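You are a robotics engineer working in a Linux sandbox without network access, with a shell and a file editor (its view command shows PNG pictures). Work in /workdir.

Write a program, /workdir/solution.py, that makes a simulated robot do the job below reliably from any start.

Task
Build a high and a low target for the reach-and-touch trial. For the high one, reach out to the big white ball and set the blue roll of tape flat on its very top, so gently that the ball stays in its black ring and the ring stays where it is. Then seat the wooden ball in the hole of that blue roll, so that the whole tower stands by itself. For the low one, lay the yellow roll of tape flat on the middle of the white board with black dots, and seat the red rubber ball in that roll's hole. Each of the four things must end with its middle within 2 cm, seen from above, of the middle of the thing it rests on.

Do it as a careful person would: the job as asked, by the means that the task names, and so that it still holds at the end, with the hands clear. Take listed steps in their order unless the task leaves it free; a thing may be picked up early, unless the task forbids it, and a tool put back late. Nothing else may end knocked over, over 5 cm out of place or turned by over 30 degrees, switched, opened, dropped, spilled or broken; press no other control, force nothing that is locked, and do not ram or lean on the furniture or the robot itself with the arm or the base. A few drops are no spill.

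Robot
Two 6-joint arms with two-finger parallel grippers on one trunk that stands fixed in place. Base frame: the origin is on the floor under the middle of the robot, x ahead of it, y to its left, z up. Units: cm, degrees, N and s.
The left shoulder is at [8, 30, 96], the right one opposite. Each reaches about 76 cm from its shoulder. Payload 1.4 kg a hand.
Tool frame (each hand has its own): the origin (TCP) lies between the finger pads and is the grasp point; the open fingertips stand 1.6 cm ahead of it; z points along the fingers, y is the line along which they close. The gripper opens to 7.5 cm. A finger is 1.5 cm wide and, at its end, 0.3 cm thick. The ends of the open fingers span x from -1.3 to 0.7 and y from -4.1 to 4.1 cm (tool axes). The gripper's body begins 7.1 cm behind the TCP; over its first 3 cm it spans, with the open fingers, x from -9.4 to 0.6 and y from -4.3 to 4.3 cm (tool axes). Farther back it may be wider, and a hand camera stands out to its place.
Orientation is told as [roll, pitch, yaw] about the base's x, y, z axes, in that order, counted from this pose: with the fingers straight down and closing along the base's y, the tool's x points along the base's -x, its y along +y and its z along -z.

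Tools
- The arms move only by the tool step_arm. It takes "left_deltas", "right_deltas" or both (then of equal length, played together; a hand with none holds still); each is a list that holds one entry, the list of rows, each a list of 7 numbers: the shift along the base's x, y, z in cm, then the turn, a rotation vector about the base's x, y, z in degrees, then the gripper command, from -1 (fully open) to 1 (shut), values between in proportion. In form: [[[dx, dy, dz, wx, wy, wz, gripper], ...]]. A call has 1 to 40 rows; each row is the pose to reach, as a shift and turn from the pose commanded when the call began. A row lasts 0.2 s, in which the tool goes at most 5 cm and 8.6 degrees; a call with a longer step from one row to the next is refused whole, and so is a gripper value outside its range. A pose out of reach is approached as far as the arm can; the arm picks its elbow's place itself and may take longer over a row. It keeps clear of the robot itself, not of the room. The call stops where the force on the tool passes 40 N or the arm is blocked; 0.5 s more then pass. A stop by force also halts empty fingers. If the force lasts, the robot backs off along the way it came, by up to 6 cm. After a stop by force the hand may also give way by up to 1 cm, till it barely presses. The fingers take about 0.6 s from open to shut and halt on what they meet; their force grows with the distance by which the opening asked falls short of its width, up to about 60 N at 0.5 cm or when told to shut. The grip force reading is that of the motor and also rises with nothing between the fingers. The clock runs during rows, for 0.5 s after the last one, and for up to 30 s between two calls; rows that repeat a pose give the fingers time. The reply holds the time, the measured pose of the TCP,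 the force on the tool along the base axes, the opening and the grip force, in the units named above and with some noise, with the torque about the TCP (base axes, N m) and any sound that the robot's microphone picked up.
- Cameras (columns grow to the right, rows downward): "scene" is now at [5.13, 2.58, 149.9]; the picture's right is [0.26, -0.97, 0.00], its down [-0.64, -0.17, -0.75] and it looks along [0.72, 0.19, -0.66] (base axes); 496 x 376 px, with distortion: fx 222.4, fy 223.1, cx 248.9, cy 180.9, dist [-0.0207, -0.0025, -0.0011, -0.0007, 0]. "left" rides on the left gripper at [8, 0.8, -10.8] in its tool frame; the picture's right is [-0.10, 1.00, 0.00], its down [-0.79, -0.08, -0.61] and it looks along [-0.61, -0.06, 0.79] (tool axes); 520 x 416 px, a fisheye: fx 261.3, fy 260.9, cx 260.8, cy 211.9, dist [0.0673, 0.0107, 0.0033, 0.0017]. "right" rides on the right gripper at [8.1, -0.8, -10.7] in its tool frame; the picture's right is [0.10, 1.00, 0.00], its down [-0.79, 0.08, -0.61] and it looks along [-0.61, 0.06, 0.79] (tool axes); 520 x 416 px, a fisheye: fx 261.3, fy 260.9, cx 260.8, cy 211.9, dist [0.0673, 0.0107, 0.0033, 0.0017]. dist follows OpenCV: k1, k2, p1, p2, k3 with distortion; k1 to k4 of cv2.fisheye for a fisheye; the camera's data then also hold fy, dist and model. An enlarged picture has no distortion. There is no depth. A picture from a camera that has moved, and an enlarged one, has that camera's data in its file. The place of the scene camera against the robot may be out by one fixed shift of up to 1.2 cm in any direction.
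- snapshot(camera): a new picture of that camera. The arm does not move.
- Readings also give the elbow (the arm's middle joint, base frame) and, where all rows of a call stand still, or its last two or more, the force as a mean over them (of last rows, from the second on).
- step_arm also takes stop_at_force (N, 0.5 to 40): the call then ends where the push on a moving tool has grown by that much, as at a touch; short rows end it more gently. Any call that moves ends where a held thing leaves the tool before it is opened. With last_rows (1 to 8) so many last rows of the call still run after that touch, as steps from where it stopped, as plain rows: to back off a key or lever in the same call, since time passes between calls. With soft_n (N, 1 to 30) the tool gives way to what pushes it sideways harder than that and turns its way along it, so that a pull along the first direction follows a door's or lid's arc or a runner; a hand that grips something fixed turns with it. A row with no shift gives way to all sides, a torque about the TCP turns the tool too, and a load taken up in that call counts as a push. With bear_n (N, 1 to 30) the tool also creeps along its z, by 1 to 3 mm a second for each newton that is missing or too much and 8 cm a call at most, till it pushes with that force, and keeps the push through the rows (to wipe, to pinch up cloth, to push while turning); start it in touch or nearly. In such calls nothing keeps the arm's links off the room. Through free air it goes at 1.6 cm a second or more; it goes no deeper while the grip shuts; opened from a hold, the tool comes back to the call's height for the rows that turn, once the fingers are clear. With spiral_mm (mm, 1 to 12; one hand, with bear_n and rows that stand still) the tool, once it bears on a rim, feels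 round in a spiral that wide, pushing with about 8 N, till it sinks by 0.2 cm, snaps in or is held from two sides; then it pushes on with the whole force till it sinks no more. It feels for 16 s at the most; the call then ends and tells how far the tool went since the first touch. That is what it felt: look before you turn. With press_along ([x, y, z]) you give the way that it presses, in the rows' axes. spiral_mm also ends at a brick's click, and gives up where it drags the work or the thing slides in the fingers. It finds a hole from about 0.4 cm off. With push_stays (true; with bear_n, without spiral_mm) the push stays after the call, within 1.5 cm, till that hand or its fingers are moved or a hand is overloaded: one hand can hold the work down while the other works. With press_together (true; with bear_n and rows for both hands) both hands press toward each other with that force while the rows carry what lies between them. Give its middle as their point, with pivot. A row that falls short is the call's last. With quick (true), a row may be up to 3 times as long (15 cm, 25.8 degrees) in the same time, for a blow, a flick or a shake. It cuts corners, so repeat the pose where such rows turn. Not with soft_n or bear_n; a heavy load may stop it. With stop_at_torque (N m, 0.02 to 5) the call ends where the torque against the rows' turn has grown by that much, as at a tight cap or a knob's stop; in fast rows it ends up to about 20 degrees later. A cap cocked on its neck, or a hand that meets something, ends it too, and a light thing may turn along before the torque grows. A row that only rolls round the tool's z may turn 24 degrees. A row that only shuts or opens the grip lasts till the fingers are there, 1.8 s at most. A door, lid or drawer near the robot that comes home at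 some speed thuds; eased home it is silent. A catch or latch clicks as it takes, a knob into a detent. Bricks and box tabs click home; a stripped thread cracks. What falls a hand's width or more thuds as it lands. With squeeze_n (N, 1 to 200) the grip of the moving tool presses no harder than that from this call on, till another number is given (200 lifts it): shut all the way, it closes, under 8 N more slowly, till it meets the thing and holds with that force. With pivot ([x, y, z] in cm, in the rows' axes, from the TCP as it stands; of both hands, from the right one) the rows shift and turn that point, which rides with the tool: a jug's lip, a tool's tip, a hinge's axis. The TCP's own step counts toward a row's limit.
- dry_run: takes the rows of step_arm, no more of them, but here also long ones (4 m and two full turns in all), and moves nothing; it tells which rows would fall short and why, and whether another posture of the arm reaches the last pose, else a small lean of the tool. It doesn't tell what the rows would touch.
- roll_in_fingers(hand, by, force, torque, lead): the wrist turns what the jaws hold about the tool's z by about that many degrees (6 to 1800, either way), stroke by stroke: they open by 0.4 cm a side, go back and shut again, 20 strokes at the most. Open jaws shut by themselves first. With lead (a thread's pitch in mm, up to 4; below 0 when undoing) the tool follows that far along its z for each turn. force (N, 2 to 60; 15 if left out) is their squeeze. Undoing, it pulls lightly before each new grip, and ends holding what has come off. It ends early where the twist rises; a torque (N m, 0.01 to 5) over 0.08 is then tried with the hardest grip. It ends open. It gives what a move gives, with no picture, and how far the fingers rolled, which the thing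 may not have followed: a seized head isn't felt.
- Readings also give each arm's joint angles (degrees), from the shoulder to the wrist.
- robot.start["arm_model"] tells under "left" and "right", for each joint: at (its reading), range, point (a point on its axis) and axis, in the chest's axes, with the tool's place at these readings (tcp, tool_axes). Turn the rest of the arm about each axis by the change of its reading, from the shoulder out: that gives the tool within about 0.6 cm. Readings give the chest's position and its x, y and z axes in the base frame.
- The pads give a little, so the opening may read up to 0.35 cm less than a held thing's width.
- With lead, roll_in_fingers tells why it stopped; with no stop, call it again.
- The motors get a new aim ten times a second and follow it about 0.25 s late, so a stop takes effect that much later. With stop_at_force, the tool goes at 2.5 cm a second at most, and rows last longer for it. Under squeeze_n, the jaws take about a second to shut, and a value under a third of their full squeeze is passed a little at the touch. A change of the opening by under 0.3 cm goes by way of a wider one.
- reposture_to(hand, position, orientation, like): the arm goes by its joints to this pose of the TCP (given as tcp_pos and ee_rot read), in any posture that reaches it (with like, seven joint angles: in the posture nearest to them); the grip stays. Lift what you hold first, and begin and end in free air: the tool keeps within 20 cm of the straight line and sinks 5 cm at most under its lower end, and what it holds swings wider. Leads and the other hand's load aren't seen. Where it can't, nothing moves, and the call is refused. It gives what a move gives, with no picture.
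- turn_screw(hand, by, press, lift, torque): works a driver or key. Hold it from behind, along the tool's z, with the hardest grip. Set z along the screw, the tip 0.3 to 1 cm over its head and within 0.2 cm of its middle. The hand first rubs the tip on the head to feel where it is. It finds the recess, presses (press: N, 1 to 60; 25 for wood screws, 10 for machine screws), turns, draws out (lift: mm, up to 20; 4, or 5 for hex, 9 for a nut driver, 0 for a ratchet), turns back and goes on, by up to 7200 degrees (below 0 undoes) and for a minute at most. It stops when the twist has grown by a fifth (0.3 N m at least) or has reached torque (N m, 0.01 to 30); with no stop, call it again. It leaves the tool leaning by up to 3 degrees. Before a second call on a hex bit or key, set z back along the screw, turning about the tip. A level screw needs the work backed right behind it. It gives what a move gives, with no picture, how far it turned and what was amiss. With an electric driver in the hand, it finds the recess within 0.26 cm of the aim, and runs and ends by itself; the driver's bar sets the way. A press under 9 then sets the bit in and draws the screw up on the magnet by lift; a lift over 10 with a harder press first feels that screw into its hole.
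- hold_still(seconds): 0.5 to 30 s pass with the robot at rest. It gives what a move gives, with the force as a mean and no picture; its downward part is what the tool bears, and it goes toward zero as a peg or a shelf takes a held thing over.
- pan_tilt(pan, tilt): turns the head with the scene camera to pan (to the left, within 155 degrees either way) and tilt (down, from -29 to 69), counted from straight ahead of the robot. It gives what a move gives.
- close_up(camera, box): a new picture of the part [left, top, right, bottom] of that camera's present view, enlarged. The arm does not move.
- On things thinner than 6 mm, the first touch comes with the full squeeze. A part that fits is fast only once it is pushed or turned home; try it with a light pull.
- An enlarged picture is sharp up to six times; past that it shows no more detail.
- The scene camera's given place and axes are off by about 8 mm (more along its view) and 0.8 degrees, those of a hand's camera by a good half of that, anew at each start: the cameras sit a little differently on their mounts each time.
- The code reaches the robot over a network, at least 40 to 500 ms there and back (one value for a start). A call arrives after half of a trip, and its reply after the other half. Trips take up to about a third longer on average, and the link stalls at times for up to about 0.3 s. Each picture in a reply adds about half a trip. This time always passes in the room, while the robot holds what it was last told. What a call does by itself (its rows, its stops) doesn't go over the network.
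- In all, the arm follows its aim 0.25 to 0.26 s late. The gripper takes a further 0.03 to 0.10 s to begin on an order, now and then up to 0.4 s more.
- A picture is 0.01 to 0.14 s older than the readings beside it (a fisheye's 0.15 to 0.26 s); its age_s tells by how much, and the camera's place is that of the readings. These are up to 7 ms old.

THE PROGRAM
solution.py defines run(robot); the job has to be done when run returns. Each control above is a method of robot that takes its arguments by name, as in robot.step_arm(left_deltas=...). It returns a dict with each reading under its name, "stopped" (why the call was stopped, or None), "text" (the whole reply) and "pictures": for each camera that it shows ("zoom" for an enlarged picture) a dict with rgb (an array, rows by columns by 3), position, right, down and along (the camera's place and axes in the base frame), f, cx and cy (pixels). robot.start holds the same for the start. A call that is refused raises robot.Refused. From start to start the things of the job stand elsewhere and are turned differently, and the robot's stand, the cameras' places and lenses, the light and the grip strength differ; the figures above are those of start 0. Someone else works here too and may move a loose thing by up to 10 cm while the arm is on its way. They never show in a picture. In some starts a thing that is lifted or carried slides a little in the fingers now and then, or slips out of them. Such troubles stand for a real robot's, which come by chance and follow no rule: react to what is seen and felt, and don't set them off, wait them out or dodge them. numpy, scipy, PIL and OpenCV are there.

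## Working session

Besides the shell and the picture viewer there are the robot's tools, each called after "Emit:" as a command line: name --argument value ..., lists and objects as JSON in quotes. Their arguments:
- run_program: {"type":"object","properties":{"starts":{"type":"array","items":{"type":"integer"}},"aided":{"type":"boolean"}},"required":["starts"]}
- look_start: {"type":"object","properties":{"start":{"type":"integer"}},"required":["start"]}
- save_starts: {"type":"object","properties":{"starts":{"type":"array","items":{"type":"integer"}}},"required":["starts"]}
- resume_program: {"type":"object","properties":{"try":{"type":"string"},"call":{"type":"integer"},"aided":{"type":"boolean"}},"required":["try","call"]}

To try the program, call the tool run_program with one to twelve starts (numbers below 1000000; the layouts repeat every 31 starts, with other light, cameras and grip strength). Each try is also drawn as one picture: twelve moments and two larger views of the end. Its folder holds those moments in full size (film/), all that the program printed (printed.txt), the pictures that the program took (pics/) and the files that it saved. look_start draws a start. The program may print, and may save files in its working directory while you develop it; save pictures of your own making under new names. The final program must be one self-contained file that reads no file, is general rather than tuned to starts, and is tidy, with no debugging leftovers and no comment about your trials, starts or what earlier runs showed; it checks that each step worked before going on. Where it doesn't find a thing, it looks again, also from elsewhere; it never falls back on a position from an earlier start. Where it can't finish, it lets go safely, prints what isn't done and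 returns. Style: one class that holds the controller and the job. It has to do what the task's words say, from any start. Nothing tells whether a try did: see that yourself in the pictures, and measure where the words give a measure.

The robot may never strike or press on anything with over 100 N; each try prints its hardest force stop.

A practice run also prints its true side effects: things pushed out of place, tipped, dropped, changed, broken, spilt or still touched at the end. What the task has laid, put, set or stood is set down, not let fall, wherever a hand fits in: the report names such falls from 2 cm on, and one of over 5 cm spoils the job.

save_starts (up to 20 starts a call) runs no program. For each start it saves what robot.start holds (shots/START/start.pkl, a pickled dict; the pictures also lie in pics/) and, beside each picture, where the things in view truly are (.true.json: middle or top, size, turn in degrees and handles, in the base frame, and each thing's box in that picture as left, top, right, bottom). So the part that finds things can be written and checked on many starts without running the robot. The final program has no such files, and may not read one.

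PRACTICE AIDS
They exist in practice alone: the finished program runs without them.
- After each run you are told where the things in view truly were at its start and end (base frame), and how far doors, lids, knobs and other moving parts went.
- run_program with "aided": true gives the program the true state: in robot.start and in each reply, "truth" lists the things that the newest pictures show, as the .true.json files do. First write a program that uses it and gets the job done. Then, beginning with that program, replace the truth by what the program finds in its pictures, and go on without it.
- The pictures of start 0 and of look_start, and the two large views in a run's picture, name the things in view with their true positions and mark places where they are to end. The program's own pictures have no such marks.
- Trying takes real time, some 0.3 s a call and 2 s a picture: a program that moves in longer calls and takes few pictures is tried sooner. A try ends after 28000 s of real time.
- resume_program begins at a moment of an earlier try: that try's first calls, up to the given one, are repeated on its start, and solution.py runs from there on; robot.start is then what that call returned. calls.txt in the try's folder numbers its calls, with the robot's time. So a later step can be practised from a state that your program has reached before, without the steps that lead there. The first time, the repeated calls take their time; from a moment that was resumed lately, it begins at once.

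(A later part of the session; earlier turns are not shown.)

```bash
cd /workdir && sed -n 480,1020p dev/prog.py
```

```text
BODY_SPHERES = np.array([[x, side * y, z, r] for side in (1, -1) for x, y, z, r in (
    (-3.5, 5.2, -5.5, 1), (-6.5, 5.2, -5.6, 1), (-4.3, 5.5, -7.5, 1.3), (-8.2, 5.5, -7.5, 1.3), (-1.3, 2.2, -9, 2),
    (-7.4, 2.2, -9, 2), (-4.3, 1, -13, 3.2), (-4.3, 1, -18, 3.5), (2.5, 0.5, -12, 1.4), (5.5, 0.5, -12, 1.4),
    (8.5, 0.8, -11.4, 2))])
FINGERTIP, BALL_IN_HAND = np.array([0.6, 0.0, 1.5]), np.array([-0.1, 0.0, 0.3])

# The job in its order: what rests on what, and how far apart their middles then are.
RESTS_ON = {"blue roll": "white ball", "wooden ball": "blue roll", "yellow roll": "board", "red ball": "yellow roll"}
RISE = {"blue roll": 5.65, "wooden ball": 2.76, "yellow roll": 0.95, "red ball": 3.41}
ABOVE_TABLE = {"wooden ball": 2.5, "red ball": 3.0, "blue roll": 0.95, "yellow roll": 0.95, "white ball": 5.2,
               "board": 0.6}
BENCH = np.array([55.0, 0.0, 0.0])
HEAD_VIEWS = ((-3, 52), (18, 48), (-24, 48), (0, 64))
SQUEEZE = 22

# Stages of a descent: the height above its end, and the slack there sideways and in height.
PICK_STAGES = ((2.8, (0.35, 0.8)), (0, (0.3, 0.3)))
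PLACE_STAGES = ((2.8, (0.5, 0.8)), (1.0, (0.25, 0.5)), (0, (0.3, 0.22)))


def hand_axes(yaw, tilt):
    """The tool's axes with the fingers raised by tilt from straight down, toward the heading yaw."""
    return turn(np.multiply(UP, yaw)) @ turn([0, -tilt, 0]) @ DOWN


TILTS = np.arange(0, 86, 5)
GRIPS = np.array([[hand_axes(yaw, tilt) for tilt in TILTS] for yaw in np.arange(-112.5, 113, 7.5)])


def joints_for(tcp, axes):
    """Joint angles for poses of the tool, counted from the arm's foot."""
    wrist = np.reshape(tcp + axes @ WRIST, (-1, 3))
    swing = np.degrees(np.arctan2(wrist[:, 1], wrist[:, 0]))
    pitch, yaw, roll = Rotation.from_matrix(
        turn(np.outer(-swing, UP)) @ axes.reshape(-1, 3, 3) @ DOWN).as_euler("YXZ").T
    out, up = np.hypot(wrist[:, 0], wrist[:, 1]) - CRANK + NECK * np.sin(pitch), wrist[:, 2] + NECK * np.cos(pitch)
    bend = np.arccos(np.clip((out ** 2 + up ** 2 - UPPER ** 2 - FORE ** 2) / (2 * UPPER * FORE), -1, 1))
    shoulder = np.arctan2(out, up) - np.arctan2(FORE * np.sin(bend), UPPER + FORE * np.cos(bend))
    rest = np.degrees([shoulder, bend, pitch + np.radians(180 - KINK) - shoulder - bend, yaw, roll])
    return np.c_[swing, rest.T].reshape(*np.shape(tcp)[:-1], 6)


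def poses_at(joints):
    """Places and axes of the tool for rows of joint angles."""
    swing, shoulder, bend, pitch, yaw, roll = np.radians(joints).T
    fore = shoulder + bend
    pitch = pitch + fore - np.radians(180 - KINK)
    out = CRANK + UPPER * np.sin(shoulder) + FORE * np.sin(fore) - NECK * np.sin(pitch)
    up = UPPER * np.cos(shoulder) + FORE * np.cos(fore) - NECK * np.cos(pitch)
    axes = turn(np.outer(np.degrees(swing), UP)) @ Rotation.from_euler("YXZ", np.c_[pitch, yaw, roll]).as_matrix() @ DOWN
    return np.c_[out * np.cos(swing), out * np.sin(swing), up] - axes @ WRIST, axes


def grip_point(name, centre, axes):
    """Where the TCP is when it grips the thing: a ball at its middle, a roll with the tips just above its foot."""
    if "ball" in name:
        return centre - axes @ BALL_IN_HAND
    return centre - 0.5 * np.cross(axes[..., 1], UP) + UP * (0.35 - ROLL_HALF - axes @ FINGERTIP)


def misfit(off, slack):
    """An offset as a share of the slack, sideways or in height, whichever is more."""
    return max(flat(off) / slack[0], abs(off[2]) / slack[1])


def way_in(point, axes):
    """The TCP's stations toward a point: where it looks from, where it hovers, and the point."""
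    return point + 5.5 * UP - 4 * np.cross(axes[..., 1], UP), point + 2.8 * UP, point


class TargetBuilder:
    """Stacks the rolls and balls. All places are kept in the frame of the head camera's map of the table."""

    def __init__(self, robot):
        self.robot, self.reading = robot, robot.start
        self.things = {}
        self.levelling, self.level = np.eye(3), None
        self.inward = self.from_apparatus = None
        self.arms = [self.new_arm(side) for side in ("left", "right")]

    def new_arm(self, side):
        """An arm's state. skew and shift take its readings into the map; load is what it holds, in the tool frame."""
        points = self.robot.start["arm_model"][side]["point"]
        arm = SimpleNamespace(side=side, foot=np.add(self.reading["chest position"], [*points[0][:2], points[1][2]]),
                              skew=np.eye(3), shift=np.zeros(3), doubt=np.diag([25.0] * 3 + [4.0] * 3),
                              play=np.zeros(6), grip=-1.0, held=None, load=None, mount_hit=0.6)
        arm.aim = self.joints(arm)
        tcp, axes = self.pose(arm)
        pic = prepare(self.robot.start["pictures"][side])
        arm.mount = arm.given_mount = dict(position=(pic["position"] - tcp) @ axes, axes=axes.T @ pic["axes"])
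        return arm

    # Moving

    def pose(self, arm):
        axes = Rotation.from_euler("xyz", self.reading[arm.side + "_ee_rot"], degrees=True).as_matrix() @ DOWN
        return self.reading[arm.side + "_tcp_pos"] + arm.shift, axes @ arm.skew

    def joints(self, arm, *pose):
        tcp, axes = pose or self.pose(arm)
        return joints_for(tcp - arm.shift - arm.foot, axes @ arm.skew.T)

    def opening(self, arm):
        return self.reading[arm.side + "_grip_width"]

    def send(self, arm, rows, **options):
        """Plays rows, and raises if the arm was stopped or has lost its load."""
        self.reading = self.robot.step_arm(**{arm.side + "_deltas": [rows.tolist()]}, **options)
        stopped = self.reading["stopped"]
        if stopped or "out of reach" in self.reading["text"]:
            arm.aim, arm.play = self.joints(arm), np.zeros(6)
        if arm.held and self.opening(arm) < 2 * RADIUS[arm.held] - 1.5:
            name, arm.held = arm.held, None
            raise RuntimeError(f"the {name} slipped out of the fingers")
        if stopped:
            raise RuntimeError(f"the {arm.side} arm was stopped: {stopped}")

    def drive(self, arm, path):
        """Follows rows of joint angles, aiming each joint ahead by what its friction holds it back."""
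        last = self.joints(arm)
        sag = np.clip(arm.aim - last - arm.play * DRAG, -1.2, 1.2)
        arm.doubt = arm.doubt + np.diag([1.0] * 3 + [0.2] * 3) * min(1, 0.01 + np.abs(path[-1] - last).max() / 40)
        aims = []
        for joints in [*path, path[-1], path[-1]]:
            arm.play, last = np.clip(arm.play + (joints - last) / 0.1, -1, 1), joints
            aims.append(joints + sag + arm.play * DRAG)
        for i in range(0, len(aims), 40):
            tcp, axes = poses_at([arm.aim, *aims[i:i + 40]])
            self.send(arm, np.c_[tcp[1:] - tcp[0], turn_of(axes[1:] @ axes[0].T), np.full(len(tcp) - 1, arm.grip)])
            if "out of reach" not in self.reading["text"]:
                arm.aim = aims[i:i + 40][-1]

    def line(self, arm, poses, pace):
        """Rows of joint angles from here through the poses, easing in and out, at most pace cm a row."""
        rows = []
        for (p0, r0), (p1, r1) in zip([self.pose(arm), *poses], poses):
            twist = turn_of(r1 @ r0.T)
            count = int(1.6 * max(np.linalg.norm(p1 - p0), np.linalg.norm(twist) / 2) / pace) + 1
            share = (1 - np.cos(np.linspace(0, np.pi, count + 1)[1:, None])) / 2
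            rows.append(self.joints(arm, p0 + share * (p1 - p0), turn(share * twist) @ r0))
        return np.clip(np.vstack(rows), LOW, HIGH)

    def reach(self, arm, tcp, axes, slack):
        """Goes slowly to a near pose and corrects until the readings agree."""
        for _ in range(4):
            self.drive(arm, self.line(arm, [(tcp, axes)], 0.8))
            if misfit(self.pose(arm)[0] - tcp, slack) < 0.8:
                return

    def travel(self, arm, tcp, axes):
        """Goes to a far pose by the lowest way that leaves room around the hand."""
        start, start_axes = self.pose(arm)
        ways = [[(tcp, axes)]]
        for height in np.arange(min(start[2], tcp[2]) + 2, self.level + 26, 2):
            first, second = (np.array([*p[:2], max(p[2], height)]) for p in (start, tcp))
            ways.append([(first, start_axes), (second, axes), (tcp, axes)])
        paths = [self.line(arm, way, 2 if arm.held else 2.8) for way in ways]

        def cost(path):
            places, turns = poses_at(path)
            room = self.room(places + arm.foot + arm.shift, turns @ arm.skew, {arm.held}, RADIUS.get(arm.held, 0))
            return len(path) + 5 * np.sum(np.maximum(3 - room, 0) ** 2)

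        self.drive(arm, min(paths, key=cost))

    def rise(self, arm, height):
        tcp, axes = self.pose(arm)
        self.drive(arm, self.line(arm, [(tcp + height * UP, axes)], 1.2))

    def resting_pose(self, arm):
        """Beside the work, out of the head camera's way, with the hand's camera toward the table."""
        outward = np.sign(arm.foot[1])
        return arm.foot + arm.shift + [29, 14 * outward, 7], hand_axes(-35 * outward, 45) @ arm.skew

    def set_grip(self, arm, values, **options):
        arm.grip = values[-1]
        self.send(arm, np.c_[np.zeros((len(values), 6)), values], **options)

    def release(self, arm):
        arm.held = None
        self.set_grip(arm, [*np.linspace(max(-1, 0.9 - self.opening(arm) / 3.75), -1, 3), -1.0])

    # Seeing

    def spot(self, pic, name, known, within=np.inf, doubt=0.02):
        """Finds a thing on the table, near where it is known to be, and marks it as covering what is behind."""
        def likely(centre, slack):
            error = slack ** 2 * (1 + doubt * np.linalg.norm(centre - pic["position"]))
            return (-error < centre[2] - self.level < 20 + error and flat(centre - BENCH) < 45 + error
                    and (known is None or np.linalg.norm(centre - known["centre"]) < within + error))

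        if name == "board":
            return find_dots(pic)
        fit = find(pic, name, likely, *(([known["axis"]], known["centre"]) if known else ()))
        if fit:
            hide(pic, extent(name, fit, pic["position"]))
        return fit

    def head_picture(self, whole=None, middle=None, share=None):
        """The head camera's picture, or that share of the whole one around a pixel, enlarged."""
        if whole is None:
            pic = prepare(self.robot.snapshot(camera="scene")["pictures"]["scene"])
        else:
            size = np.array(whole["hidden"].shape[::-1])
            corner = np.clip(middle - share * size / 2, 0, (1 - share) * size)
            box = [int(round(v)) for v in (*corner, *(corner + share * size))]
            pic = prepare(self.robot.close_up(camera="scene", box=box)["pictures"]["zoom"])
        return dict(pic, axes=self.levelling @ pic["axes"])

    def head_views(self):
        """For one turn of the head after another: the whole picture, and its middle enlarged."""
        for pan, tilt in HEAD_VIEWS:
            self.reading = self.robot.pan_tilt(pan=pan, tilt=tilt)
            whole = self.head_picture()
            yield whole, self.head_picture(whole, np.array([whole["cx"], whole["cy"]]), 0.62)

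    def find_level(self):
        """Takes the table's height and the way up from the board."""
        for whole, wide in self.head_views():
            for lead in self.leads(wide, "board", None):
                board = find_dots(self.head_picture(whole, project(whole, lead), 1 / 6))
                if board:
                    self.levelling = turn(np.degrees(np.cross(board["axis"], UP)))
                    centre = whole["position"] + self.levelling @ (board["centre"] - whole["position"])
                    self.level = centre[2] - ABOVE_TABLE["board"]
                    return
        raise RuntimeError("the board is nowhere to be seen")

    def leads(self, wide, name, known):
        """Points at which a closer look may show the thing."""
        if known:
            yield known["centre"]
        if name == "board":
            yield from wide["position"] + rays(wide, list(dotted_places(wide)))
        else:
            fit = self.spot(wide, name, None)
            if fit:
                yield fit["centre"]

    def settle(self, pic):
        """Slides each thing along the line of sight onto what it stands on, if it is about at that height."""
        for name in (name for name in reversed(ABOVE_TABLE) if name in self.things):
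            centre = self.things[name]["centre"]
            height = self.seat(name)[2] if self.rests(name, 3) else self.level + ABOVE_TABLE[name]
            if abs(centre[2] - height) < (0.9 if self.rests(name, 3) else 0.4):
                self.things[name]["centre"] = on_level(pic, project(pic, centre), height)[0]

    def survey(self):
        """Maps all things anew with the head camera; the hands' cameras look for what it misses."""
        former, self.things = self.things, {}
        for whole, wide in self.head_views():
            for wanted in ABOVE_TABLE:
                leads = self.leads(wide, wanted, former.get(wanted))
                while wanted not in self.things and (lead := next(leads, None)) is not None:
                    pic = self.head_picture(whole, project(whole, lead), 1 / 6)
                    for name in ABOVE_TABLE:
                        fit = self.spot(pic, name, self.things.get(name, former.get(name)))
                        if fit and name not in self.things and framed(pic, extent(name, fit, pic["position"])):
                            self.things[name] = fit
            self.settle(whole)
            if self.inward is None and self.things:
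                self.inward, self.from_apparatus = table_plan(wide, self.level, self.things)
            if len(self.things) == len(ABOVE_TABLE):
                return
        for arm in self.arms:
            self.look(arm)

    def look(self, arm, focus=None):
        """Measures the load and the things around with the hand's camera. Tells whether it saw the focus."""
        pic = prepare(self.robot.snapshot(camera=arm.side)["pictures"][arm.side])
        if arm.mount_hit < 0.85 and self.opening(arm) > 7.4:
            position, axes, hit = fit_mount(dict(pic, **arm.given_mount))
            if hit > arm.mount_hit:
                arm.mount, arm.mount_hit = dict(position=position, axes=axes), hit
        if arm.held:
            pic.update(arm.mount)
            arm.load = find(pic, arm.held, lambda centre, slack: np.linalg.norm(centre) < 3 * slack,
                            [arm.load["axis"]], arm.load["centre"]) or arm.load
            hide(pic, extent(arm.held, arm.load, pic["position"]))
        tcp, axes = self.pose(arm)
        pic.update(position=tcp + axes @ arm.mount["position"], axes=axes @ arm.mount["axes"])
        between = [name for name, fit in self.things.items() if np.linalg.norm(fit["centre"] - tcp) < 2.5]
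        seen = {name: self.spot(pic, name, self.things[name], 11, 0.1) for name in between if name != arm.held}
        finger = np.vstack([FINGER, FINGER_ROOT]) - [0, (7.5 - self.opening(arm)) / 2, 0]
        for side in (1, -1):
            hide(pic, tcp + finger * [1, side, 1] @ axes.T)
        for name in ABOVE_TABLE:
            if name != arm.held and name not in seen:
                seen[name] = self.spot(pic, name, self.things.get(name), 11, 0.1)
        seen = {name: fit for name, fit in seen.items() if fit and fit.get("hit", 1) > (0.3 if name == focus else 0.5)}
        strays = self.register(arm, pic, seen)
        new_tcp, new_axes = self.pose(arm)
        swing = new_axes @ axes.T
        for name, fit in seen.items():
            near = np.linalg.norm(fit["centre"] - pic["position"]) < 35 or name not in self.things
            if name == focus or (name in strays and near and fit.get("hit", 1) > 0.75):
                moved = {key: swing @ fit[key] for key in ("axis", "margin") if key in fit}
                if "ball" in name:
                    moved["axis"] = UP
                if "margin" in fit and name in self.things:
                    moved["margin"] *= np.sign(moved["margin"] @ self.things[name]["margin"])
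                self.things[name] = dict(moved, centre=new_tcp + swing @ (fit["centre"] - tcp))
        return focus in seen

    def register(self, arm, pic, seen):
        """Corrects the arm's skew and shift by where it sees the mapped things. Returns those that don't fit."""
        tcp, axes = self.pose(arm)
        sights = []
        for name, fit in seen.items():
            if name in self.things:
                way = fit["centre"] - pic["position"]
                far = np.linalg.norm(way)
                depth = way * far / pic["f"] / RADIUS.get(name, 6) * 0.2 / fit.get("hit", 1) ** 2
                sights.append((name, self.things[name]["centre"] - fit["centre"],
                               np.c_[np.radians(np.cross(np.eye(3), fit["centre"] - tcp)).T, np.eye(3)],
                               (0.15 + 0.004 * far) ** 2 * np.eye(3) + np.outer(depth, depth)))
        if "board" in seen:
            normal = seen["board"]["axis"]
            sights.append((None, UP - normal, np.c_[np.radians(np.cross(np.eye(3), normal)).T, np.zeros((3, 3))],
                           1e-4 * np.eye(3)))

        def update(chosen):
            sure = np.linalg.inv(arm.doubt) + sum(h.T @ np.linalg.solve(noise, h) for _, _, h, noise in chosen)
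            pull = sum((h.T @ np.linalg.solve(noise, miss) for _, miss, h, noise in chosen), np.zeros(6))
            change = np.linalg.solve(sure, pull)
            rest = sum(miss @ np.linalg.solve(noise, miss) for _, miss, _, noise in chosen) - pull @ change
            return rest + 20 * (len(sights) - len(chosen)), change, np.linalg.inv(sure), [s[0] for s in chosen]

        _, change, arm.doubt, fitting = min((update(chosen) for n in range(len(sights) + 1)
                                             for chosen in combinations(sights, n)), key=lambda u: u[0])
        arm.skew, arm.shift = arm.skew @ axes.T @ turn(change[:3]) @ axes, arm.shift + change[3:]
        return set(seen) - set(fitting)

    # Planning

    def room(self, tcp, axes, ignored, load=0):
        """Least distance from the hand at these poses to the table, the apparatus and the things."""
        spheres = np.vstack([BODY_SPHERES, FINGER_SPHERES, [0, 0, 0, load]])
        points = tcp[..., None, :] + spheres[:, :3] @ np.swapaxes(axes, -1, -2)
        cells, height = cell_of(points), points[..., 2] - self.level
        gaps = np.hypot(sample(self.from_apparatus, cells), np.maximum(height - APPARATUS_HEIGHT, 0))
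        to_table = np.hypot(np.minimum(sample(self.inward, cells), 0), np.maximum(height, 0))
        gaps = np.where(np.arange(len(spheres)) < len(BODY_SPHERES), np.minimum(gaps, to_table), gaps)
        for name in set(self.things) - {"board", *ignored}:
            way = points - self.things[name]["centre"]
            if "ball" in name:
                gaps = np.minimum(gaps, np.linalg.norm(way, axis=-1) - RADIUS[name])
            else:
                gaps = np.minimum(gaps, np.maximum(np.hypot(way[..., 0], way[..., 1]) - RADIUS[name],
                                                   way[..., 2] - ROLL_HALF))
        return (gaps - spheres[:, 3]).min(-1)

    def effort(self, arm, name, centre):
        """How awkward each of the GRIPS is for taking or leaving the thing there; infinite where it can't be done."""
        stack = {name} | {other for other, fit in self.things.items() if flat(fit["centre"] - centre) < 2.5}
        cost = ((TILTS - 30) / 30) ** 2
        for tcp in way_in(grip_point(name, centre, GRIPS), GRIPS):
            joints = self.joints(arm, tcp, GRIPS)
            spare, room = np.minimum(joints - LOW, HIGH - joints).min(-1), self.room(tcp, GRIPS, stack)
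            cost = (cost + np.where((spare < 2) | (room < 0.3), np.inf, 0) + (np.maximum(22 - spare, 0) / 12) ** 2
                    + np.maximum(2.5 - room, 0) ** 2 + (joints[..., 4] / 70) ** 2 + (joints[..., 5] / 100) ** 2)
        return cost

    def spare_spots(self, name):
        """Free places on the near part of the table, the nearest to the thing first."""
        spots = np.mgrid[20:80:2.0, -50:50:2.0, 0:1].reshape(3, -1).T + UP * (self.level + ABOVE_TABLE[name])
        free = (sample(self.inward, cell_of(spots)) > 5.5) & (sample(self.from_apparatus, cell_of(spots)) > 6)
        free &= spots[:, 0] < max(fit["centre"][0] for fit in self.things.values()) - 8
        for other in set(self.things) - {name}:
            away = np.linalg.norm((spots - self.things[other]["centre"])[:, :2], axis=1)
            free &= away > RADIUS[name] + RADIUS.get(other, 8) + 2.5
        return sorted(spots[free], key=lambda spot: flat(spot - self.things[name]["centre"]))[:50]

    def route(self, name, goal):
        """The arm and grip for a thing, and the spare spot to take it to if it can't go straight to the goal."""
        def efforts(centre):
            return np.array([self.effort(arm, name, centre) for arm in self.arms])

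        def leg(take, leave):
            return take + leave.min(axis=(1, 2) if "ball" in name else 1, keepdims=True)

        here = efforts(self.things[name]["centre"])
        there = np.zeros_like(here) if goal is None else efforts(goal)
        options = [(leg(here, there) + (np.inf if goal is None else 0), None)]
        if options[0][0].min() > 10:
            for spot in self.spare_spots(name):
                between = efforts(spot)
                options.append((leg(here, between) + leg(between, there).min() + 2, spot))
        cost, spot = min(options, key=lambda option: option[0].min())
        if np.isinf(cost.min()):
            raise RuntimeError(f"no hand can move the {name}")
        side, *grip = np.unravel_index(cost.argmin(), cost.shape)
        return self.arms[side], GRIPS[tuple(grip)], spot

    # The job

    def seat(self, name):
        """Where the thing's middle belongs; the board's own middle lies a little off that of its dots."""
        base = self.things[RESTS_ON[name]]
        return base["centre"] + RISE[name] * base["axis"] + 0.5 * base.get("margin", 0)

    def rests(self, name, slack):
        if not {name, RESTS_ON.get(name)} <= set(self.things):
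            return False
        off = self.things[name]["centre"] - self.seat(name)
        return flat(off) < slack and abs(off[2]) < 0.9 and angle(self.things[name]["axis"], UP) < 20

    def home_in(self, arm, focus, target, axes, stages):
        """Brings the TCP down by stages of height and slack onto target(), which each picture corrects."""
        planned = target()
        outlook = way_in(planned, axes)[0]
        self.travel(arm, outlook, axes)
        if not self.look(arm, focus) and focus:
            self.travel(arm, 2 * outlook - planned, axes)
            if not self.look(arm, focus):
                raise RuntimeError(f"the {focus} is not where it was")
            self.travel(arm, outlook, axes)
        for height, slack in stages:
            for _ in range(4):
                if np.linalg.norm(target() - planned) > 2:
                    return False
                self.reach(arm, target() + height * UP, axes, slack)
                self.look(arm, focus)
                off = misfit(target() + height * UP - self.pose(arm)[0], slack)
                if off < 1:
                    break
            if off > 2.5:
                raise RuntimeError(f"the {arm.side} hand does not get to its aim")
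        return True

    def back_out(self, arm):
        tcp, axes = self.pose(arm)
        self.drive(arm, self.line(arm, [(station, axes) for station in way_in(tcp, axes)[1::-1]], 0.9))

    def pick(self, arm, name, axes):
        """Grips and lifts the thing. Returns False if it turns out to lie elsewhere."""
        if not self.home_in(arm, name, lambda: grip_point(name, self.things[name]["centre"], axes), axes,
                            PICK_STAGES):
            return False
        tcp, axes = self.pose(arm)
        self.set_grip(arm, [1.0] * 4, squeeze_n=SQUEEZE)
        if abs(self.opening(arm) - 2 * RADIUS[name] + 0.25) > 0.6:
            self.release(arm)
            raise RuntimeError(f"the fingers missed the {name}")
        arm.held, arm.load = name, dict(centre=(self.things[name]["centre"] - tcp) @ axes * [1, 0, 1], axis=UP @ axes)
        self.back_out(arm)
        self.look(arm)
        return True

    def place(self, arm, spot=None):
        """Sets the load on its seat, or on a spot of the table, and lets go."""
        name = arm.held

        def goal():
            return self.seat(name) if spot is None else spot

        for _ in range(4):
            cost = self.effort(arm, name, goal())
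            if "roll" in name:
                lean = np.abs(TILTS - np.degrees(np.arctan2(*-arm.load["axis"][::2])))
                cost = cost + np.where(lean > 12, np.inf, (lean / 2.5) ** 2)
            if np.isinf(cost.min()):
                break
            axes = GRIPS[np.unravel_index(cost.argmin(), cost.shape)]
            if self.home_in(arm, RESTS_ON[name] if spot is None else None, lambda: goal() - axes @ arm.load["centre"],
                            axes, PLACE_STAGES):
                self.things[name] = dict(centre=goal(), axis=UP)
                self.release(arm)
                self.back_out(arm)
                return
        raise RuntimeError(f"the {name} can't be set down there as it is held")

    def transfer(self, name, to_seat):
        """Takes a thing toward its seat, or out of the way."""
        for _ in range(3):
            arm, axes, spot = self.route(name, self.seat(name) if to_seat else None)
            self.clear_hands(but=arm)
            if self.pick(arm, name, axes):
                self.place(arm, spot)
                return

    def clear_hands(self, but=None):
        """Puts down what is still held and takes the hands to their resting poses."""
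        for arm in self.arms:
            tcp, axes = self.resting_pose(arm)
            if arm is but or np.linalg.norm(self.pose(arm)[0] - tcp) < 4:
                continue
            if arm.held:
                self.place(arm, self.things[arm.held]["centre"])
            self.rise(arm, 2)
            arm.grip = -1.0
            self.travel(arm, tcp, axes)

    def undone(self):
        return [name for name in RESTS_ON if not self.rests(name, 1.6)]

    def next_move(self, tries):
        """The first thing in the job's order that has to move, and whether to its seat; None when nothing is left."""
        for roll, ball in (("blue roll", "wooden ball"), ("yellow roll", "red ball")):
            loaded = self.rests(ball, 1.6)
            if not self.rests(roll, 1.6 if loaded or tries[roll] > 3 else 0.9):
                if {roll, RESTS_ON[roll]} <= set(self.things) and max(tries[roll], tries[ball]) < 8:
                    return (ball, False) if loaded else (roll, True)
            elif not loaded and ball in self.things and tries[ball] < 8:
                return ball, True
        return None

    def build(self):
        for arm in self.arms:
            tcp, _ = self.pose(arm)
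            self.drive(arm, self.line(arm, [(tcp + 12 * UP, hand_axes(0, 10)), self.resting_pose(arm)], 2.8))
        self.find_level()
        self.survey()
        for arm in self.arms:
            self.look(arm)
        tries = dict.fromkeys(RESTS_ON, 0)
        while move := self.next_move(tries):
            tries[move[0]] += 1
            try:
                self.transfer(*move)
            except RuntimeError as trouble:
                print(f"Trying again: {trouble}.")
            self.clear_hands()
            self.survey()
        for name in self.undone():
            print(f"Not done: the {name} does not rest on the {RESTS_ON[name]}.")


def run(robot):
    TargetBuilder(robot).build()
```

```bash
cd /workdir && cat dev/tail.py dev/mk.sh dev/brief.sh dev/ld.py dev/ed.py; ls runs shots dev
```

```text
# ---- practice only
import pickle, traceback, time
def run(robot):
    np.set_printoptions(precision=2, suppress=True, linewidth=250)
    L = open('log.txt', 'w'); calls = []; S = dict(n=0, truth={}, t=0)
    def say(*a): print(f"[{S['n']} {S['t']:.0f}s]", *a, file=L, flush=True)
    def note(r):
        T = {}
        for t in r.get('truth') or []:
            n, c = t['name'], np.array(t.get('centre', t.get('top', [0, 0, 0])), float)
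            if n == 'insulating tape': n = 'blue roll' if c[1] < S.get('by', 0) - 6 else 'yellow roll'
            if n == 'dot calibration board': n = 'board'; S.setdefault('by', c[1]); c = c + [.5, 0, .3]
            if n in ABOVE_TABLE: T[n] = c
        for n, c in T.items():
            o = S['truth'].get(n)
            if o is not None and np.linalg.norm(o - c) > 0.09: say('   TRUE', n, c, 'moved', c - o)
            S['truth'][n] = c
    class Proxy:
        start = robot.start; Refused = robot.Refused
        def __getattr__(s, name):
            def f(**k):
                r = getattr(robot, name)(**k); S['n'] += 1; S['t'] = r.get('t', S['t'])
                calls.append((name, k, {a: b for a, b in r.items() if a != 'pictures'})); note(r)
                extra = {a: b for a, b in r.items() if a not in robot.start and a not in ('pictures', 'truth') and 'mean' not in a and 'allow' not in a}
                if r.get('stopped') or (extra and name == 'step_arm'): say('   REPLY', r.get('stopped'), extra)
                return r
            return f
    note(robot.start); note(robot.start)
    class B(TargetBuilder):
        def survey(s):
            super().survey()
            say('SURVEY level %.2f' % s.level, 'missing', set(ABOVE_TABLE) - set(s.things))
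            o = s.things['board']['centre'] - S['truth']['board'] if 'board' in S['truth'] and 'board' in s.things else None
            for n, f in s.things.items():
                say('   ', n, f['centre'], 'ax', f['axis'][:2], 'hit %.2f' % f.get('hit', 1), f.get('margin', ''),
                    ('err', f['centre'] - o - S['truth'][n]) if o is not None and n in S['truth'] else '',
                    ('seat off', f['centre'] - s.seat(n)) if n in RESTS_ON and s.rests(n, 3) else '')
        def register(s, arm, pic, seen):
            t0, a0 = s.pose(arm); r = super().register(arm, pic, seen); t1, a1 = s.pose(arm)
            say('  look', arm.side, 'tcp', t1, 'skew', turn_of(arm.skew), 'shift', arm.shift, 'mh %.2f' % arm.mount_hit, 'w', s.opening(arm), 'STRAY %s' % r if r else '',
                'load %s tilt %.1f side %.1f hit %.2f' % (arm.load['centre'], np.degrees(np.arctan2(*-arm.load['axis'][::2])), np.degrees(arm.load['axis'][1]), arm.load.get('hit', 0)) if arm.held else '')
            say('       ', ' '.join(f"{n[:2]}{t1 + a1 @ a0.T @ (f['centre'] - t0) - s.things[n]['centre']}{f.get('hit', 1):.2f}" for n, f in seen.items() if n in s.things))
            return r
        def reach(s, arm, tcp, axes, *a):
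            n = S['n']; super().reach(arm, tcp, axes, *a)
            say('  reach', tcp, 'err', s.pose(arm)[0] - tcp, turn_of(s.pose(arm)[1] @ axes.T), 'calls', S['n'] - n)
        def route(s, name, goal):
            t = time.process_time(); arm, axes, spot = super().route(name, goal)
            say('ROUTE', name, arm.side, yt(axes), 'spot', spot, 'cpu %.1f' % (time.process_time() - t)); return arm, axes, spot
        def home_in(s, arm, focus, target, axes, *a):
            say('HOME', arm.held, '->', focus, yt(axes), target(), 'q', s.joints(arm, target(), axes), 'room %.1f' % s.room(target(), axes, {arm.held, focus, 'white ball' if focus == 'blue roll' and arm.held else None}))
            r = super().home_in(arm, focus, target, axes, *a); say('HOMED', r, target() - s.pose(arm)[0]); return r
        def set_grip(s, arm, *a, **k):
            super().set_grip(arm, *a, **k); say('GRIP', s.opening(arm), s.reading[arm.side + '_finger_force'], s.pose(arm)[0])
        def transfer(s, *a):
            try: super().transfer(*a)
            except Exception as e: say('TROUBLE', e); raise
    def yt(R): return 'yaw %.0f tilt %.0f' % (np.degrees(np.arctan2(-R[0, 1], R[1, 1])), np.degrees(np.arccos(-R[2, 2])))
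    try: B(Proxy()).build()
    except Exception: say(traceback.format_exc()); print(traceback.format_exc()[-600:])
    say('END cpu %.0f' % time.process_time())
    pickle.dump(robot.start, open('start.pkl', 'wb'))
    pickle.dump(calls, open('calls.pkl', 'wb'))
cd /workdir/dev; cat prog.py tail.py > ../solution.py; python3 -c "import sys;sys.path.insert(0,'..');import solution"
for d in "$@"; do echo "== $d"; grep -E "ROUTE|TROUBLE|REPLY|STRAY|HOMED False|Error|missing \{" $d/log.txt | sed -E 's/  */ /g; s/skew.*STRAY/STRAY/; s/ cpu.*//; s/ spot None//' | cut -c1-200; done
from prog import *
import pickle,glob,json,os
from PIL import Image
np.set_printoptions(precision=2,suppress=True,linewidth=220)
class Run:
    def __init__(s,d):
        s.d=d=('/workdir/runs/'+d);s.C=pickle.load(open(d+'/calls.pkl','rb'))
        fs=sorted((f for f in glob.glob(d+'/pics/*.png') if not os.path.basename(f).startswith('000')),key=lambda f:int(os.path.basename(f).split('_')[0]))
        s.file=dict(zip([i for i,c in enumerate(s.C,1) if c[0] in('snapshot','close_up')],fs))
    def raw(s,i):
        f=s.file[i];return dict(json.load(open(f[:-4]+'.json')),rgb=np.array(Image.open(f).convert('RGB')))
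    def pic(s,i): return prepare(s.raw(i))
if __name__=='__main__':
    import sys,sheet
    r=Run(sys.argv[1]);sheet.sheet([r.file[int(i)] for i in sys.argv[4:]],'/workdir/pics/a.png',int(sys.argv[2]),float(sys.argv[3]))
class Replay:
    Refused=ValueError
    def __init__(s,d):
        s.r=Run(d);s.i=0
        f=s.r.d+'/start.pkl'
        s.start=pickle.load(open(f if os.path.exists(f) else f'/workdir/shots/{d.split("start")[1]}/start.pkl','rb'))
    def __getattr__(s,name):
        def f(**k):
            s.i+=1;n,kk,r=s.r.C[s.i-1];assert n==name,(s.i,n,name)
            if s.i in s.r.file: r=dict(r,pictures={'zoom' if n=='close_up' else k['camera']:s.r.raw(s.i)})
            return r
        return f
class Stop(Exception): pass
def first_state(d):
    class B(TargetBuilder):
        def transfer(s,*a): raise Stop
    b=B(Replay(d))
    try: b.build()
    except Stop: pass
    return b
def edit(*pairs,f='/workdir/dev/prog.py'):
    s=open(f).read()
    for a,b in pairs:
        assert s.count(a)==1,(s.count(a),a)
        s=s.replace(a,b)
    open(f,'w').write(s)
dev:
OUT.pkl
OUT2.pkl
V.pkl
brief.sh
chk.py
chk2.py
chk3.py
chk4.py
ed.py
fing.py
fing2.py
fr.py
fr2.py
hsv.py
jq.py
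kin.py
ld.py
mk.sh
mount.py
old
prog.py
sheet.py
tab.py
table.py
tail.py
vis.py
vision.py

runs:
003_start0
004_start0
005_start0
005_start4
005_start5
005_start6
006_start13
006_start27
006_start3
006_start4
006_start8
006_start9
007_start0
008_start0
008_start13
009_start13
009_start4
009_start7
009_start8

shots:
0
1
10
11
12
13
14
15
16
17
18
19
2
20
21
22
23
24
25
26
27
28
29
3
30
4
5
6
7
8
9
```

```bash
cd /workdir && cut -c1-230 runs/009_start13/log.txt | sed -E 's/  +/ /g' | head -150
```

```text
[15 14s] SURVEY level 83.33 missing set()
[15 14s] wooden ball [42.09 -1.66 85.83] ax [0. 0.] hit 1.00 ('err', array([ 0.11, -0.1 , 0. ])) 
[15 14s] red ball [38.82 25.32 86.33] ax [0. 0.] hit 1.00 ('err', array([-0.15, -0.12, 0. ])) 
[15 14s] blue roll [63.62 -5.16 84.28] ax [-0.01 -0. ] hit 0.98 ('err', array([0.14, 0.09, 0.05])) 
[15 14s] yellow roll [51.07 22.34 84.28] ax [-0. -0.] hit 0.98 ('err', array([-0.11, 0. , 0.05])) 
[15 14s] white ball [ 68.28 -16.44 88.53] ax [0. 0.] hit 0.93 ('err', array([0.3 , 0.12, 0. ])) 
[15 14s] board [51.47 8.44 83.93] ax [ 0. -0.] hit 1.00 [-1. -0.01 0. ] ('err', array([0., 0., 0.])) 
[16 14s] look left tcp [ 35.9 44.54 101.09] skew [-1.52 1.54 1.14] shift [ 0.92 0.57 -1.73] mh 0.88 w 7.5 
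[16 14s] wo[ 0.19 -0.6 -0.17]1.00 re[-0.14 0.13 0.09]1.00 ye[ 0.16 -0.08 -0.02]0.97
[17 14s] look right tcp [ 35.6 -45.56 102.7 ] skew [ 4.06 -1.81 -5.69] shift [ 0.56 -1.51 -0.12] mh 0.96 w 7.5 
[17 14s] wo[-0.31 0.32 0.06]1.00 re[ 0.54 2.03 -0.09]1.00 bl[ 0.73 0.53 -0.54]0.90 ye[ 0.6 0.8 -0.21]0.81 wh[ 2.38 1.65 -0.57]0.57
[17 14s] ROUTE blue roll right yaw 38 tilt 50 spot None cpu 0.1
[17 14s] HOME None -> blue roll yaw 38 tilt 50 [63.22 -5.47 85.1 ] q [20.72 55.55 49.1 15.29 16.53 5.91] room 0.6
[19 24s] look right tcp [59.76 -7.07 92.71] skew [ 3.76 -0.63 -4.3 ] shift [ 0.36 -0.58 1.76] mh 0.96 w 7.5 STRAY {'blue roll'} 
[19 24s] bl[-1.35 -1.83 1.79]1.00 ye[ 0.04 -0.32 -0.16]1.00
[19 24s] HOMED False [ 2.12 -0.23 -5.82]
[19 24s] ROUTE blue roll right yaw 7 tilt 50 spot None cpu 0.1
[19 24s] HOME None -> blue roll yaw 7 tilt 50 [61.78 -7.05 86.89] q [ 24.44 47.63 65.13 4.48 -9.09 -15.33] room 2.1
[21 27s] look right tcp [57.74 -7.2 92.32] skew [ 3.9 -0.64 -4.43] shift [ 0.19 -0.16 1.96] mh 0.96 w 7.5 
[21 27s] bl[ 0.03 -0.07 -0.02]1.00
[24 33s] reach [61.8 -7.12 89.67] err [ 0.05 -0.09 -0.11] [-0.21 0.11 0.08] calls 3
[25 33s] look right tcp [61.86 -7.22 89.57] skew [ 3.9 -0.64 -4.43] shift [ 0.19 -0.16 1.96] mh 0.96 w 7.5 
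[25 33s] 
[29 39s] reach [61.8 -7.12 86.87] err [0.1 0.05 0.25] [ 0.06 -0.39 -0.01] calls 4
[30 39s] look right tcp [61.63 -7.66 86.98] skew [ 3.44 -1.24 -4.16] shift [-0.09 -0.74 1.81] mh 0.96 w 7.5 
[30 39s] bl[0.07 0.15 0.02]0.91
[32 42s] reach [61.87 -6.98 86.89] err [ 0.01 -0.02 0.15] [-0.18 0.16 -0.17] calls 2
[33 42s] look right tcp [61.96 -7.14 86.96] skew [ 3.32 -1.27 -4.16] shift [-0.01 -0.89 1.73] mh 0.96 w 7.5 
[33 42s] bl[-0.06 0.1 0.06]0.94
[36 46s] reach [61.81 -6.88 86.95] err [ 0.13 -0.09 0.02] [ 0.06 -0.46 -0.23] calls 3
[37 46s] look right tcp [61.93 -6.98 86.97] skew [ 3.31 -1.28 -4.15] shift [-0.01 -0.9 1.73] mh 0.96 w 7.5 
[37 46s] bl[0.01 0.01 0.01]0.94
[37 46s] HOMED True [-0.11 0.12 -0.01]
[38 48s] TRUE blue roll [61.4 -5.3 86. ] moved [-0.1 0.4 0.1]
[38 48s] GRIP 6.06 20.6 [61.75 -6.51 86.92]
[39 52s] TRUE blue roll [56.8 -5.6 89.4] moved [-4.6 -0.3 3.4]
[40 52s] look right tcp [57.15 -6.98 90.47] skew [ 3.31 -1.28 -4.15] shift [-0.01 -0.9 1.73] mh 0.96 w 6.06 load [0.34 0.01 0.8 ] tilt 53.5 side 4.9 hit 0.97
[40 52s] 
[40 52s] HOME blue roll -> white ball yaw 7 tilt 55 [ 67.82 -16.52 94.92] q [12.86 47.61 49.17 15.55 -0.98 -7.28] room 9.2
[41 56s] TRUE blue roll [ 63.2 -15.6 99.8] moved [ 6.4 -10. 10.4]
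[42 56s] look right tcp [ 63.7 -16.97 100.57] skew [ 3.31 -1.28 -4.15] shift [-0.01 -0.9 1.73] mh 0.96 w 6.06 STRAY {'white ball'} load [0.33 0.01 0.8 ] tilt 53.4 side 4.6 hit 0.97
[42 56s] wh[-2.06 -2.68 1.78]0.67
[42 56s] HOMED False [ 2.05 -2.22 -3.87]
[42 56s] HOME blue roll -> white ball yaw 7 tilt 55 [ 65.75 -19.19 96.69] q [10.4 40.12 58.06 14.15 1.01 -5.83] room 10.9
[43 58s] TRUE blue roll [ 61.5 -18.3 101.7] moved [-1.7 -2.7 1.9]
[44 58s] look right tcp [ 61.96 -19.54 102.62] skew [ 3.13 -1.65 -4.03] shift [-0.01 -0.84 1.98] mh 0.96 w 6.06 load [0.34 0.01 0.78] tilt 53.4 side 4.8 hit 0.95
[44 58s] wh[ 0.01 -0.02 -0.08]0.64
[45 61s] TRUE blue roll [ 64.9 -18.1 98.3] moved [ 3.4 0.2 -3.4]
[45 61s] reach [ 65.79 -19.2 99.42] err [-0.36 -0.1 -0.02] [-0.07 0.46 0.25] calls 1
[46 61s] look right tcp [ 65.26 -19.61 99.21] skew [ 2.93 -1.75 -4.28] shift [-0.18 -1.14 1.8 ] mh 0.96 w 6.06 load [0.33 0.01 0.79] tilt 53.4 side 4.7 hit 0.95
[46 61s] wh[0.07 0.13 0.07]0.63
[47 63s] TRUE blue roll [ 65.8 -18.2 98.6] moved [ 0.9 -0.1 0.3]
[47 63s] reach [ 65.84 -19.07 99.49] err [ 0.22 -0.22 0.01] [-0.25 -0.17 0.09] calls 1
[48 63s] look right tcp [ 66.1 -19.46 99.49] skew [ 2.79 -1.75 -4.53] shift [-0.15 -1.3 1.8 ] mh 0.96 w 6.06 load [0.33 0.01 0.8 ] tilt 53.5 side 4.6 hit 0.97
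[48 63s] wh[-0.03 0.16 0.01]0.63
[49 65s] TRUE blue roll [ 65.6 -17.4 98.4] moved [-0.2 0.8 -0.2]
[49 65s] reach [ 65.8 -18.92 99.5 ] err [ 0.02 0.1 -0.24] [-0.13 -0.1 -0.02] calls 1
[50 65s] look right tcp [ 65.84 -18.79 99.24] skew [ 2.78 -1.77 -4.51] shift [-0.14 -1.28 1.78] mh 0.96 w 6.06 load [0.33 0.01 0.8 ] tilt 53.4 side 4.6 hit 0.97
[50 65s] wh[-0.02 -0.04 0.03]0.61
[51 67s] TRUE blue roll [ 65.4 -17.5 97. ] moved [-0.2 -0.1 -1.4]
[51 67s] reach [ 65.78 -18.96 97.73] err [-0.04 -0.04 0.09] [ 0.19 0.09 -0.33] calls 1
[52 67s] look right tcp [ 65.67 -18.95 97.82] skew [ 2.82 -1.82 -4.55] shift [-0.21 -1.23 1.78] mh 0.96 w 6.06 load [0.34 0.01 0.8 ] tilt 53.5 side 4.6 hit 0.97
[52 67s] wh[ 0.07 -0.05 -0.01]0.57
[53 69s] TRUE blue roll [ 65.5 -17.4 96. ] moved [ 0.1 0.1 -1. ]
[53 69s] reach [ 65.86 -19.01 96.72] err [-0.06 0.1 0.08] [ 0.09 0.13 -0.12] calls 1
[54 69s] look right tcp [ 65.77 -18.92 96.82] skew [ 2.82 -1.86 -4.53] shift [-0.23 -1.24 1.79] mh 0.96 w 6.06 load [0.35 0. 0.76] tilt 53.2 side 4.7 hit 0.94
[54 69s] wh[ 0.04 0.01 -0.01]0.52
[54 69s] HOMED True [ 0.17 -0.07 -0.12]
[55 70s] TRUE blue roll [ 65.5 -17.3 95.9] moved [ 0. 0.1 -0.1]
[55 70s] GRIP 7.5 0.1 [ 65.79 -18.87 96.83]
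[66 82s] SURVEY level 83.33 missing set()
[66 82s] wooden ball [42.1 -1.65 85.83] ax [0. 0.] hit 1.00 ('err', array([ 0.1 , -0.09, 0. ])) 
[66 82s] red ball [38.82 25.32 86.33] ax [0. 0.] hit 1.00 ('err', array([-0.17, -0.11, 0. ])) 
[66 82s] blue roll [ 67.73 -16.76 94.18] ax [-0.09 -0.06] hit 0.97 ('err', array([ 0.24, 0.11, -0.05])) ('seat off', array([-0.54, -0.32, 0. ]))
[66 82s] white ball [ 68.27 -16.43 88.53] ax [0. 0.] hit 0.70 ('err', array([0.28, 0.13, 0. ])) 
[66 82s] yellow roll [51.07 22.34 84.28] ax [-0. -0.] hit 1.00 ('err', array([-0.12, 0.01, 0.05])) 
[66 82s] board [51.49 8.43 83.93] ax [0. 0.] hit 1.00 [-1. -0.01 0. ] ('err', array([0., 0., 0.])) 
[66 82s] ROUTE wooden ball right yaw 38 tilt 30 spot None cpu 0.1
[66 82s] HOME None -> wooden ball yaw 38 tilt 30 [41.91 -1.8 86.04] q [37.74 32.55 82.81 22.62 2.77 -4.7 ] room 6.5
[68 90s] look right tcp [40.34 -2.1 89.23] skew [-0.75 -5.03 -3.36] shift [ 1.44 1.16 -0.58] mh 0.96 w 7.5 
[68 90s] wo[-0.07 -0.09 0.14]1.00 re[-0.07 -0.18 0.07]1.00 bo[-0.13 -0.27 0.15]1.00
[69 92s] reach [41.84 -1.89 88.98] err [ 0.09 0.14 -0.06] [ 0.56 -0.3 -0.12] calls 1
[70 92s] look right tcp [41.99 -1.63 88.77] skew [-0.95 -5.09 -3.18] shift [ 1.51 1.28 -0.73] mh 0.96 w 7.5 
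[70 92s] wo[ 0.01 0. -0.01]1.00 re[-0.06 -0.03 0.06]1.00 bo[-0.06 -0.14 0.12]1.00
[71 95s] reach [41.85 -1.89 86.17] err [-0.12 -0.03 0.01] [-0.36 0.22 0.37] calls 1
[72 95s] look right tcp [41.77 -1.92 86.16] skew [-0.88 -5.08 -3.1 ] shift [ 1.55 1.28 -0.75] mh 0.96 w 7.5 
[72 95s] wo[-0.01 -0. 0.01]1.00 re[-0.07 0.01 0.02]0.93
[72 95s] HOMED True [0.07 0.03 0.03]
[73 98s] TRUE wooden ball [40.1 -2. 87.5] moved [0.1 0. 0. ]
[73 98s] GRIP 4.89 20.8 [41.82 -1.9 85.87]
[74 102s] TRUE wooden ball [36.8 -4.4 93.2] moved [-3.3 -2.4 5.7]
[75 102s] look right tcp [38.44 -4.41 91.51] skew [-0.7 -5.14 -2.94] shift [ 1.35 1.37 -0.76] mh 0.96 w 4.89 load [-0.36 0.01 0.07] tilt -180.0 side 0.0 hit 0.83
[75 102s] re[-0.05 -0.05 0.02]0.97 bl[ 2.97 -0.42 -0.16]0.66
[75 102s] HOME wooden ball -> blue roll yaw 15 tilt 55 [ 67.22 -16.99 96.67] q [10.16 43.61 43.83 29.02 3.13 0.16] room 10.9
[76 108s] TRUE wooden ball [ 61.3 -18.8 104.6] moved [ 24.5 -14.4 11.4]
[77 108s] look right tcp [ 63.19 -18.22 102.59] skew [-0.43 -5.13 -3.14] shift [ 1.37 0.93 -0.17] mh 0.96 w 4.89 load [-0.36 0. 0.07] tilt -180.0 side 0.0 hit 0.93
[77 108s] bl[ 0.01 0.1 -0.13]0.99
[78 112s] TRUE wooden ball [ 65.2 -18.1 101.3] moved [ 3.9 0.7 -3.3]
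[78 112s] reach [ 67.21 -16.89 99.33] err [-0.04 -0.23 0.05] [ 0.16 0. -0.12] calls 1
[79 112s] look right tcp [ 67.18 -17.38 99.31] skew [-0.58 -5.19 -3.22] shift [ 1.38 0.67 -0.24] mh 0.96 w 4.89 load [-0.37 0. 0.07] tilt -180.0 side 0.0 hit 0.91
[79 112s] bl[-0. 0.1 0.03]1.00
[80 114s] TRUE wooden ball [ 65.3 -17.4 101.4] moved [0.1 0.7 0.1]
[80 114s] reach [ 67.21 -16.79 99.36] err [ 0.05 0.02 -0.02] [ 0.03 -0.19 0.22] calls 1
[81 114s] look right tcp [ 67.26 -16.76 99.35] skew [-0.57 -5.19 -3.22] shift [ 1.38 0.68 -0.24] mh 0.96 w 4.89 load [-0.37 0.01 0.08] tilt -180.0 side 0.0 hit 0.91
[81 114s] bl[ 0. -0.01 -0. ]0.99
[82 116s] TRUE wooden ball [ 65.3 -17.4 100. ] moved [ 0. 0. -1.4]
[83 117s] TRUE wooden ball [ 65.3 -17.4 99.5] moved [ 0. 0. -0.5]
[83 117s] reach [ 67.21 -16.8 97.56] err [ 0.03 -0.09 -0.15] [-0.11 -0.11 -0.14] calls 2
[84 117s] look right tcp [ 67.25 -16.8 97.44] skew [-0.52 -5.16 -3.26] shift [ 1.38 0.78 -0.21] mh 0.96 w 4.89 load [-0.36 0.01 0.07] tilt -180.0 side 0.0 hit 0.72
[84 117s] bl[-0.01 -0.07 -0.02]0.84
[85 119s] TRUE blue roll [ 65.4 -17.2 95.9] moved [-0.1 0.1 0. ]
[85 119s] TRUE wooden ball [ 65.2 -17.3 98.6] moved [-0.1 0.1 -0.9]
[85 119s] reach [ 67.22 -16.87 96.54] err [-0.06 0.07 0.08] [ 0.18 0.07 -0.1 ] calls 1
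[86 119s] look right tcp [ 67.19 -16.8 96.6 ] skew [-0.53 -5.13 -3.25] shift [ 1.42 0.78 -0.23] mh 0.96 w 4.89 load [-0.32 -0. 0.03] tilt -180.0 side 0.0 hit 0.73
[86 119s] bl[-0.04 0. 0.02]0.67
[86 119s] HOMED True [ 0.01 0.01 -0.02]
[87 120s] TRUE blue roll [ 65.4 -17.2 95.8] moved [ 0. 0. -0.1]
[87 120s] GRIP 7.5 0.1 [ 67.32 -16.73 96.58]
[98 132s] SURVEY level 83.33 missing set()
[98 132s] wooden ball [ 67.36 -16.72 96.92] ax [0. 0.] hit 0.73 ('err', array([ 0.17, 0.15, -0.01])) ('seat off', array([0.01, 0.01, 0. ]))
[98 132s] blue roll [ 67.67 -16.63 94.18] ax [-0.12 -0.04] hit 0.59 ('err', array([0.28, 0.14, 0.05])) ('seat off', array([-0.6 , -0.21, 0. ]))
[98 132s] red ball [38.82 25.32 86.33] ax [0. 0.] hit 1.00 ('err', array([-0.17, -0.11, 0. ])) 
[98 132s] yellow roll [51.07 22.34 84.28] ax [-0. -0.] hit 1.00 ('err', array([-0.12, 0.01, 0.05])) 
[98 132s] white ball [ 68.27 -16.43 88.53] ax [0. 0.] hit 0.69 ('err', array([0.28, 0.14, 0. ])) 
[98 132s] board [51.49 8.43 83.93] ax [0. 0.] hit 1.00 [-1. -0.01 0. ] ('err', array([0., 0., 0.])) 
[98 132s] ROUTE yellow roll left yaw 15 tilt 30 spot None cpu 0.1
[98 132s] HOME None -> yellow roll yaw 15 tilt 30 [50.58 22.21 85.28] q [-13.33 24.63 88.91 23.66 13.01 25.68] room 2.4
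[100 138s] look left tcp [47.32 21.12 90.95] skew [-1.48 -0.93 1.04] shift [ 1.7 0.48 -1.57] mh 0.88 w 7.5 
[100 138s] re[-0.01 0.05 0.04]0.57 ye[-0.03 -0.03 -0.04]1.00 bo[-0.13 -0.03 -0.03]1.00
[101 141s] reach [50.55 22.18 88.04] err [ 0.16 -0.16 0.08] [ 0.48 -0.54 0.4 ] calls 1
[102 141s] look left tcp [50.67 21.88 88.1 ] skew [-1.46 -0.92 1.04] shift [ 1.66 0.34 -1.59] mh 0.88 w 7.5 
[102 141s] ye[0.03 0.1 0.01]1.00
[103 143s] reach [50.58 22.28 88.05] err [ 0.02 0.12 -0.1 ] [-0.09 0.14 0.09] calls 1
[104 143s] look left tcp [50.61 22.4 87.95] skew [-1.46 -0.92 1.04] shift [ 1.67 0.34 -1.59] mh 0.88 w 7.5 
[104 143s] ye[-0.01 -0. 0. ]1.00
[105 145s] reach [50.57 22.28 85.25] err [-0.15 0.02 0.04] [ 0.05 0.28 -0.21] calls 1
[106 145s] look left tcp [50.4 22.38 85.3 ] skew [-1.44 -0.92 1.02] shift [ 1.66 0.43 -1.58] mh 0.88 w 7.5 
[106 145s] ye[ 0.01 -0.07 -0.01]1.00
[106 145s] HOMED True [ 0.18 -0.17 -0.06]
[107 148s] TRUE yellow roll [49.1 22.1 85.9] moved [-0.1 0.2 0. ]
[107 148s] GRIP 5.99 20.6 [50.34 22.38 85.18]
[108 152s] TRUE yellow roll [45.2 21.2 91.3] moved [-3.9 -0.9 5.4]
[109 152s] look left tcp [46.52 21.42 90.55] skew [-1.63 -1.16 0.86] shift [ 1.73 0.47 -1.59] mh 0.88 w 5.99 load [-0.1 -0.01 1.15] tilt 29.7 side 0.2 hit 0.97
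[109 152s] re[-0. -0.01 0.03]0.64 bo[-0.05 -0.03 -0.02]1.00
[109 152s] HOME yellow roll -> board yaw -22 tilt 30 [50.39 8.69 85.83] q [-26.79 32.11 75.88 29.36 0.44 4.6 ] room 4.2
[110 156s] TRUE yellow roll [45.5 9.7 92.1] moved [ 0.3 -11.5 0.8]
[111 156s] look left tcp [46.79 10.31 91.35] skew [-2.14 -0.78 1.04] shift [ 1.93 0.54 -1.64] mh 0.88 w 5.99 load [-0.1 -0.01 1.15] tilt 29.8 side 0.3 hit 0.96
[111 156s] bo[-0.08 -0.03 0.02]1.00
[112 160s] TRUE yellow roll [48.9 7.8 89.5] moved [ 3.4 -1.9 -2.6]
[112 160s] reach [50.3 8.66 88.65] err [0.01 0.05 0.1 ] [-0.06 -0.19 0.13] calls 1
```

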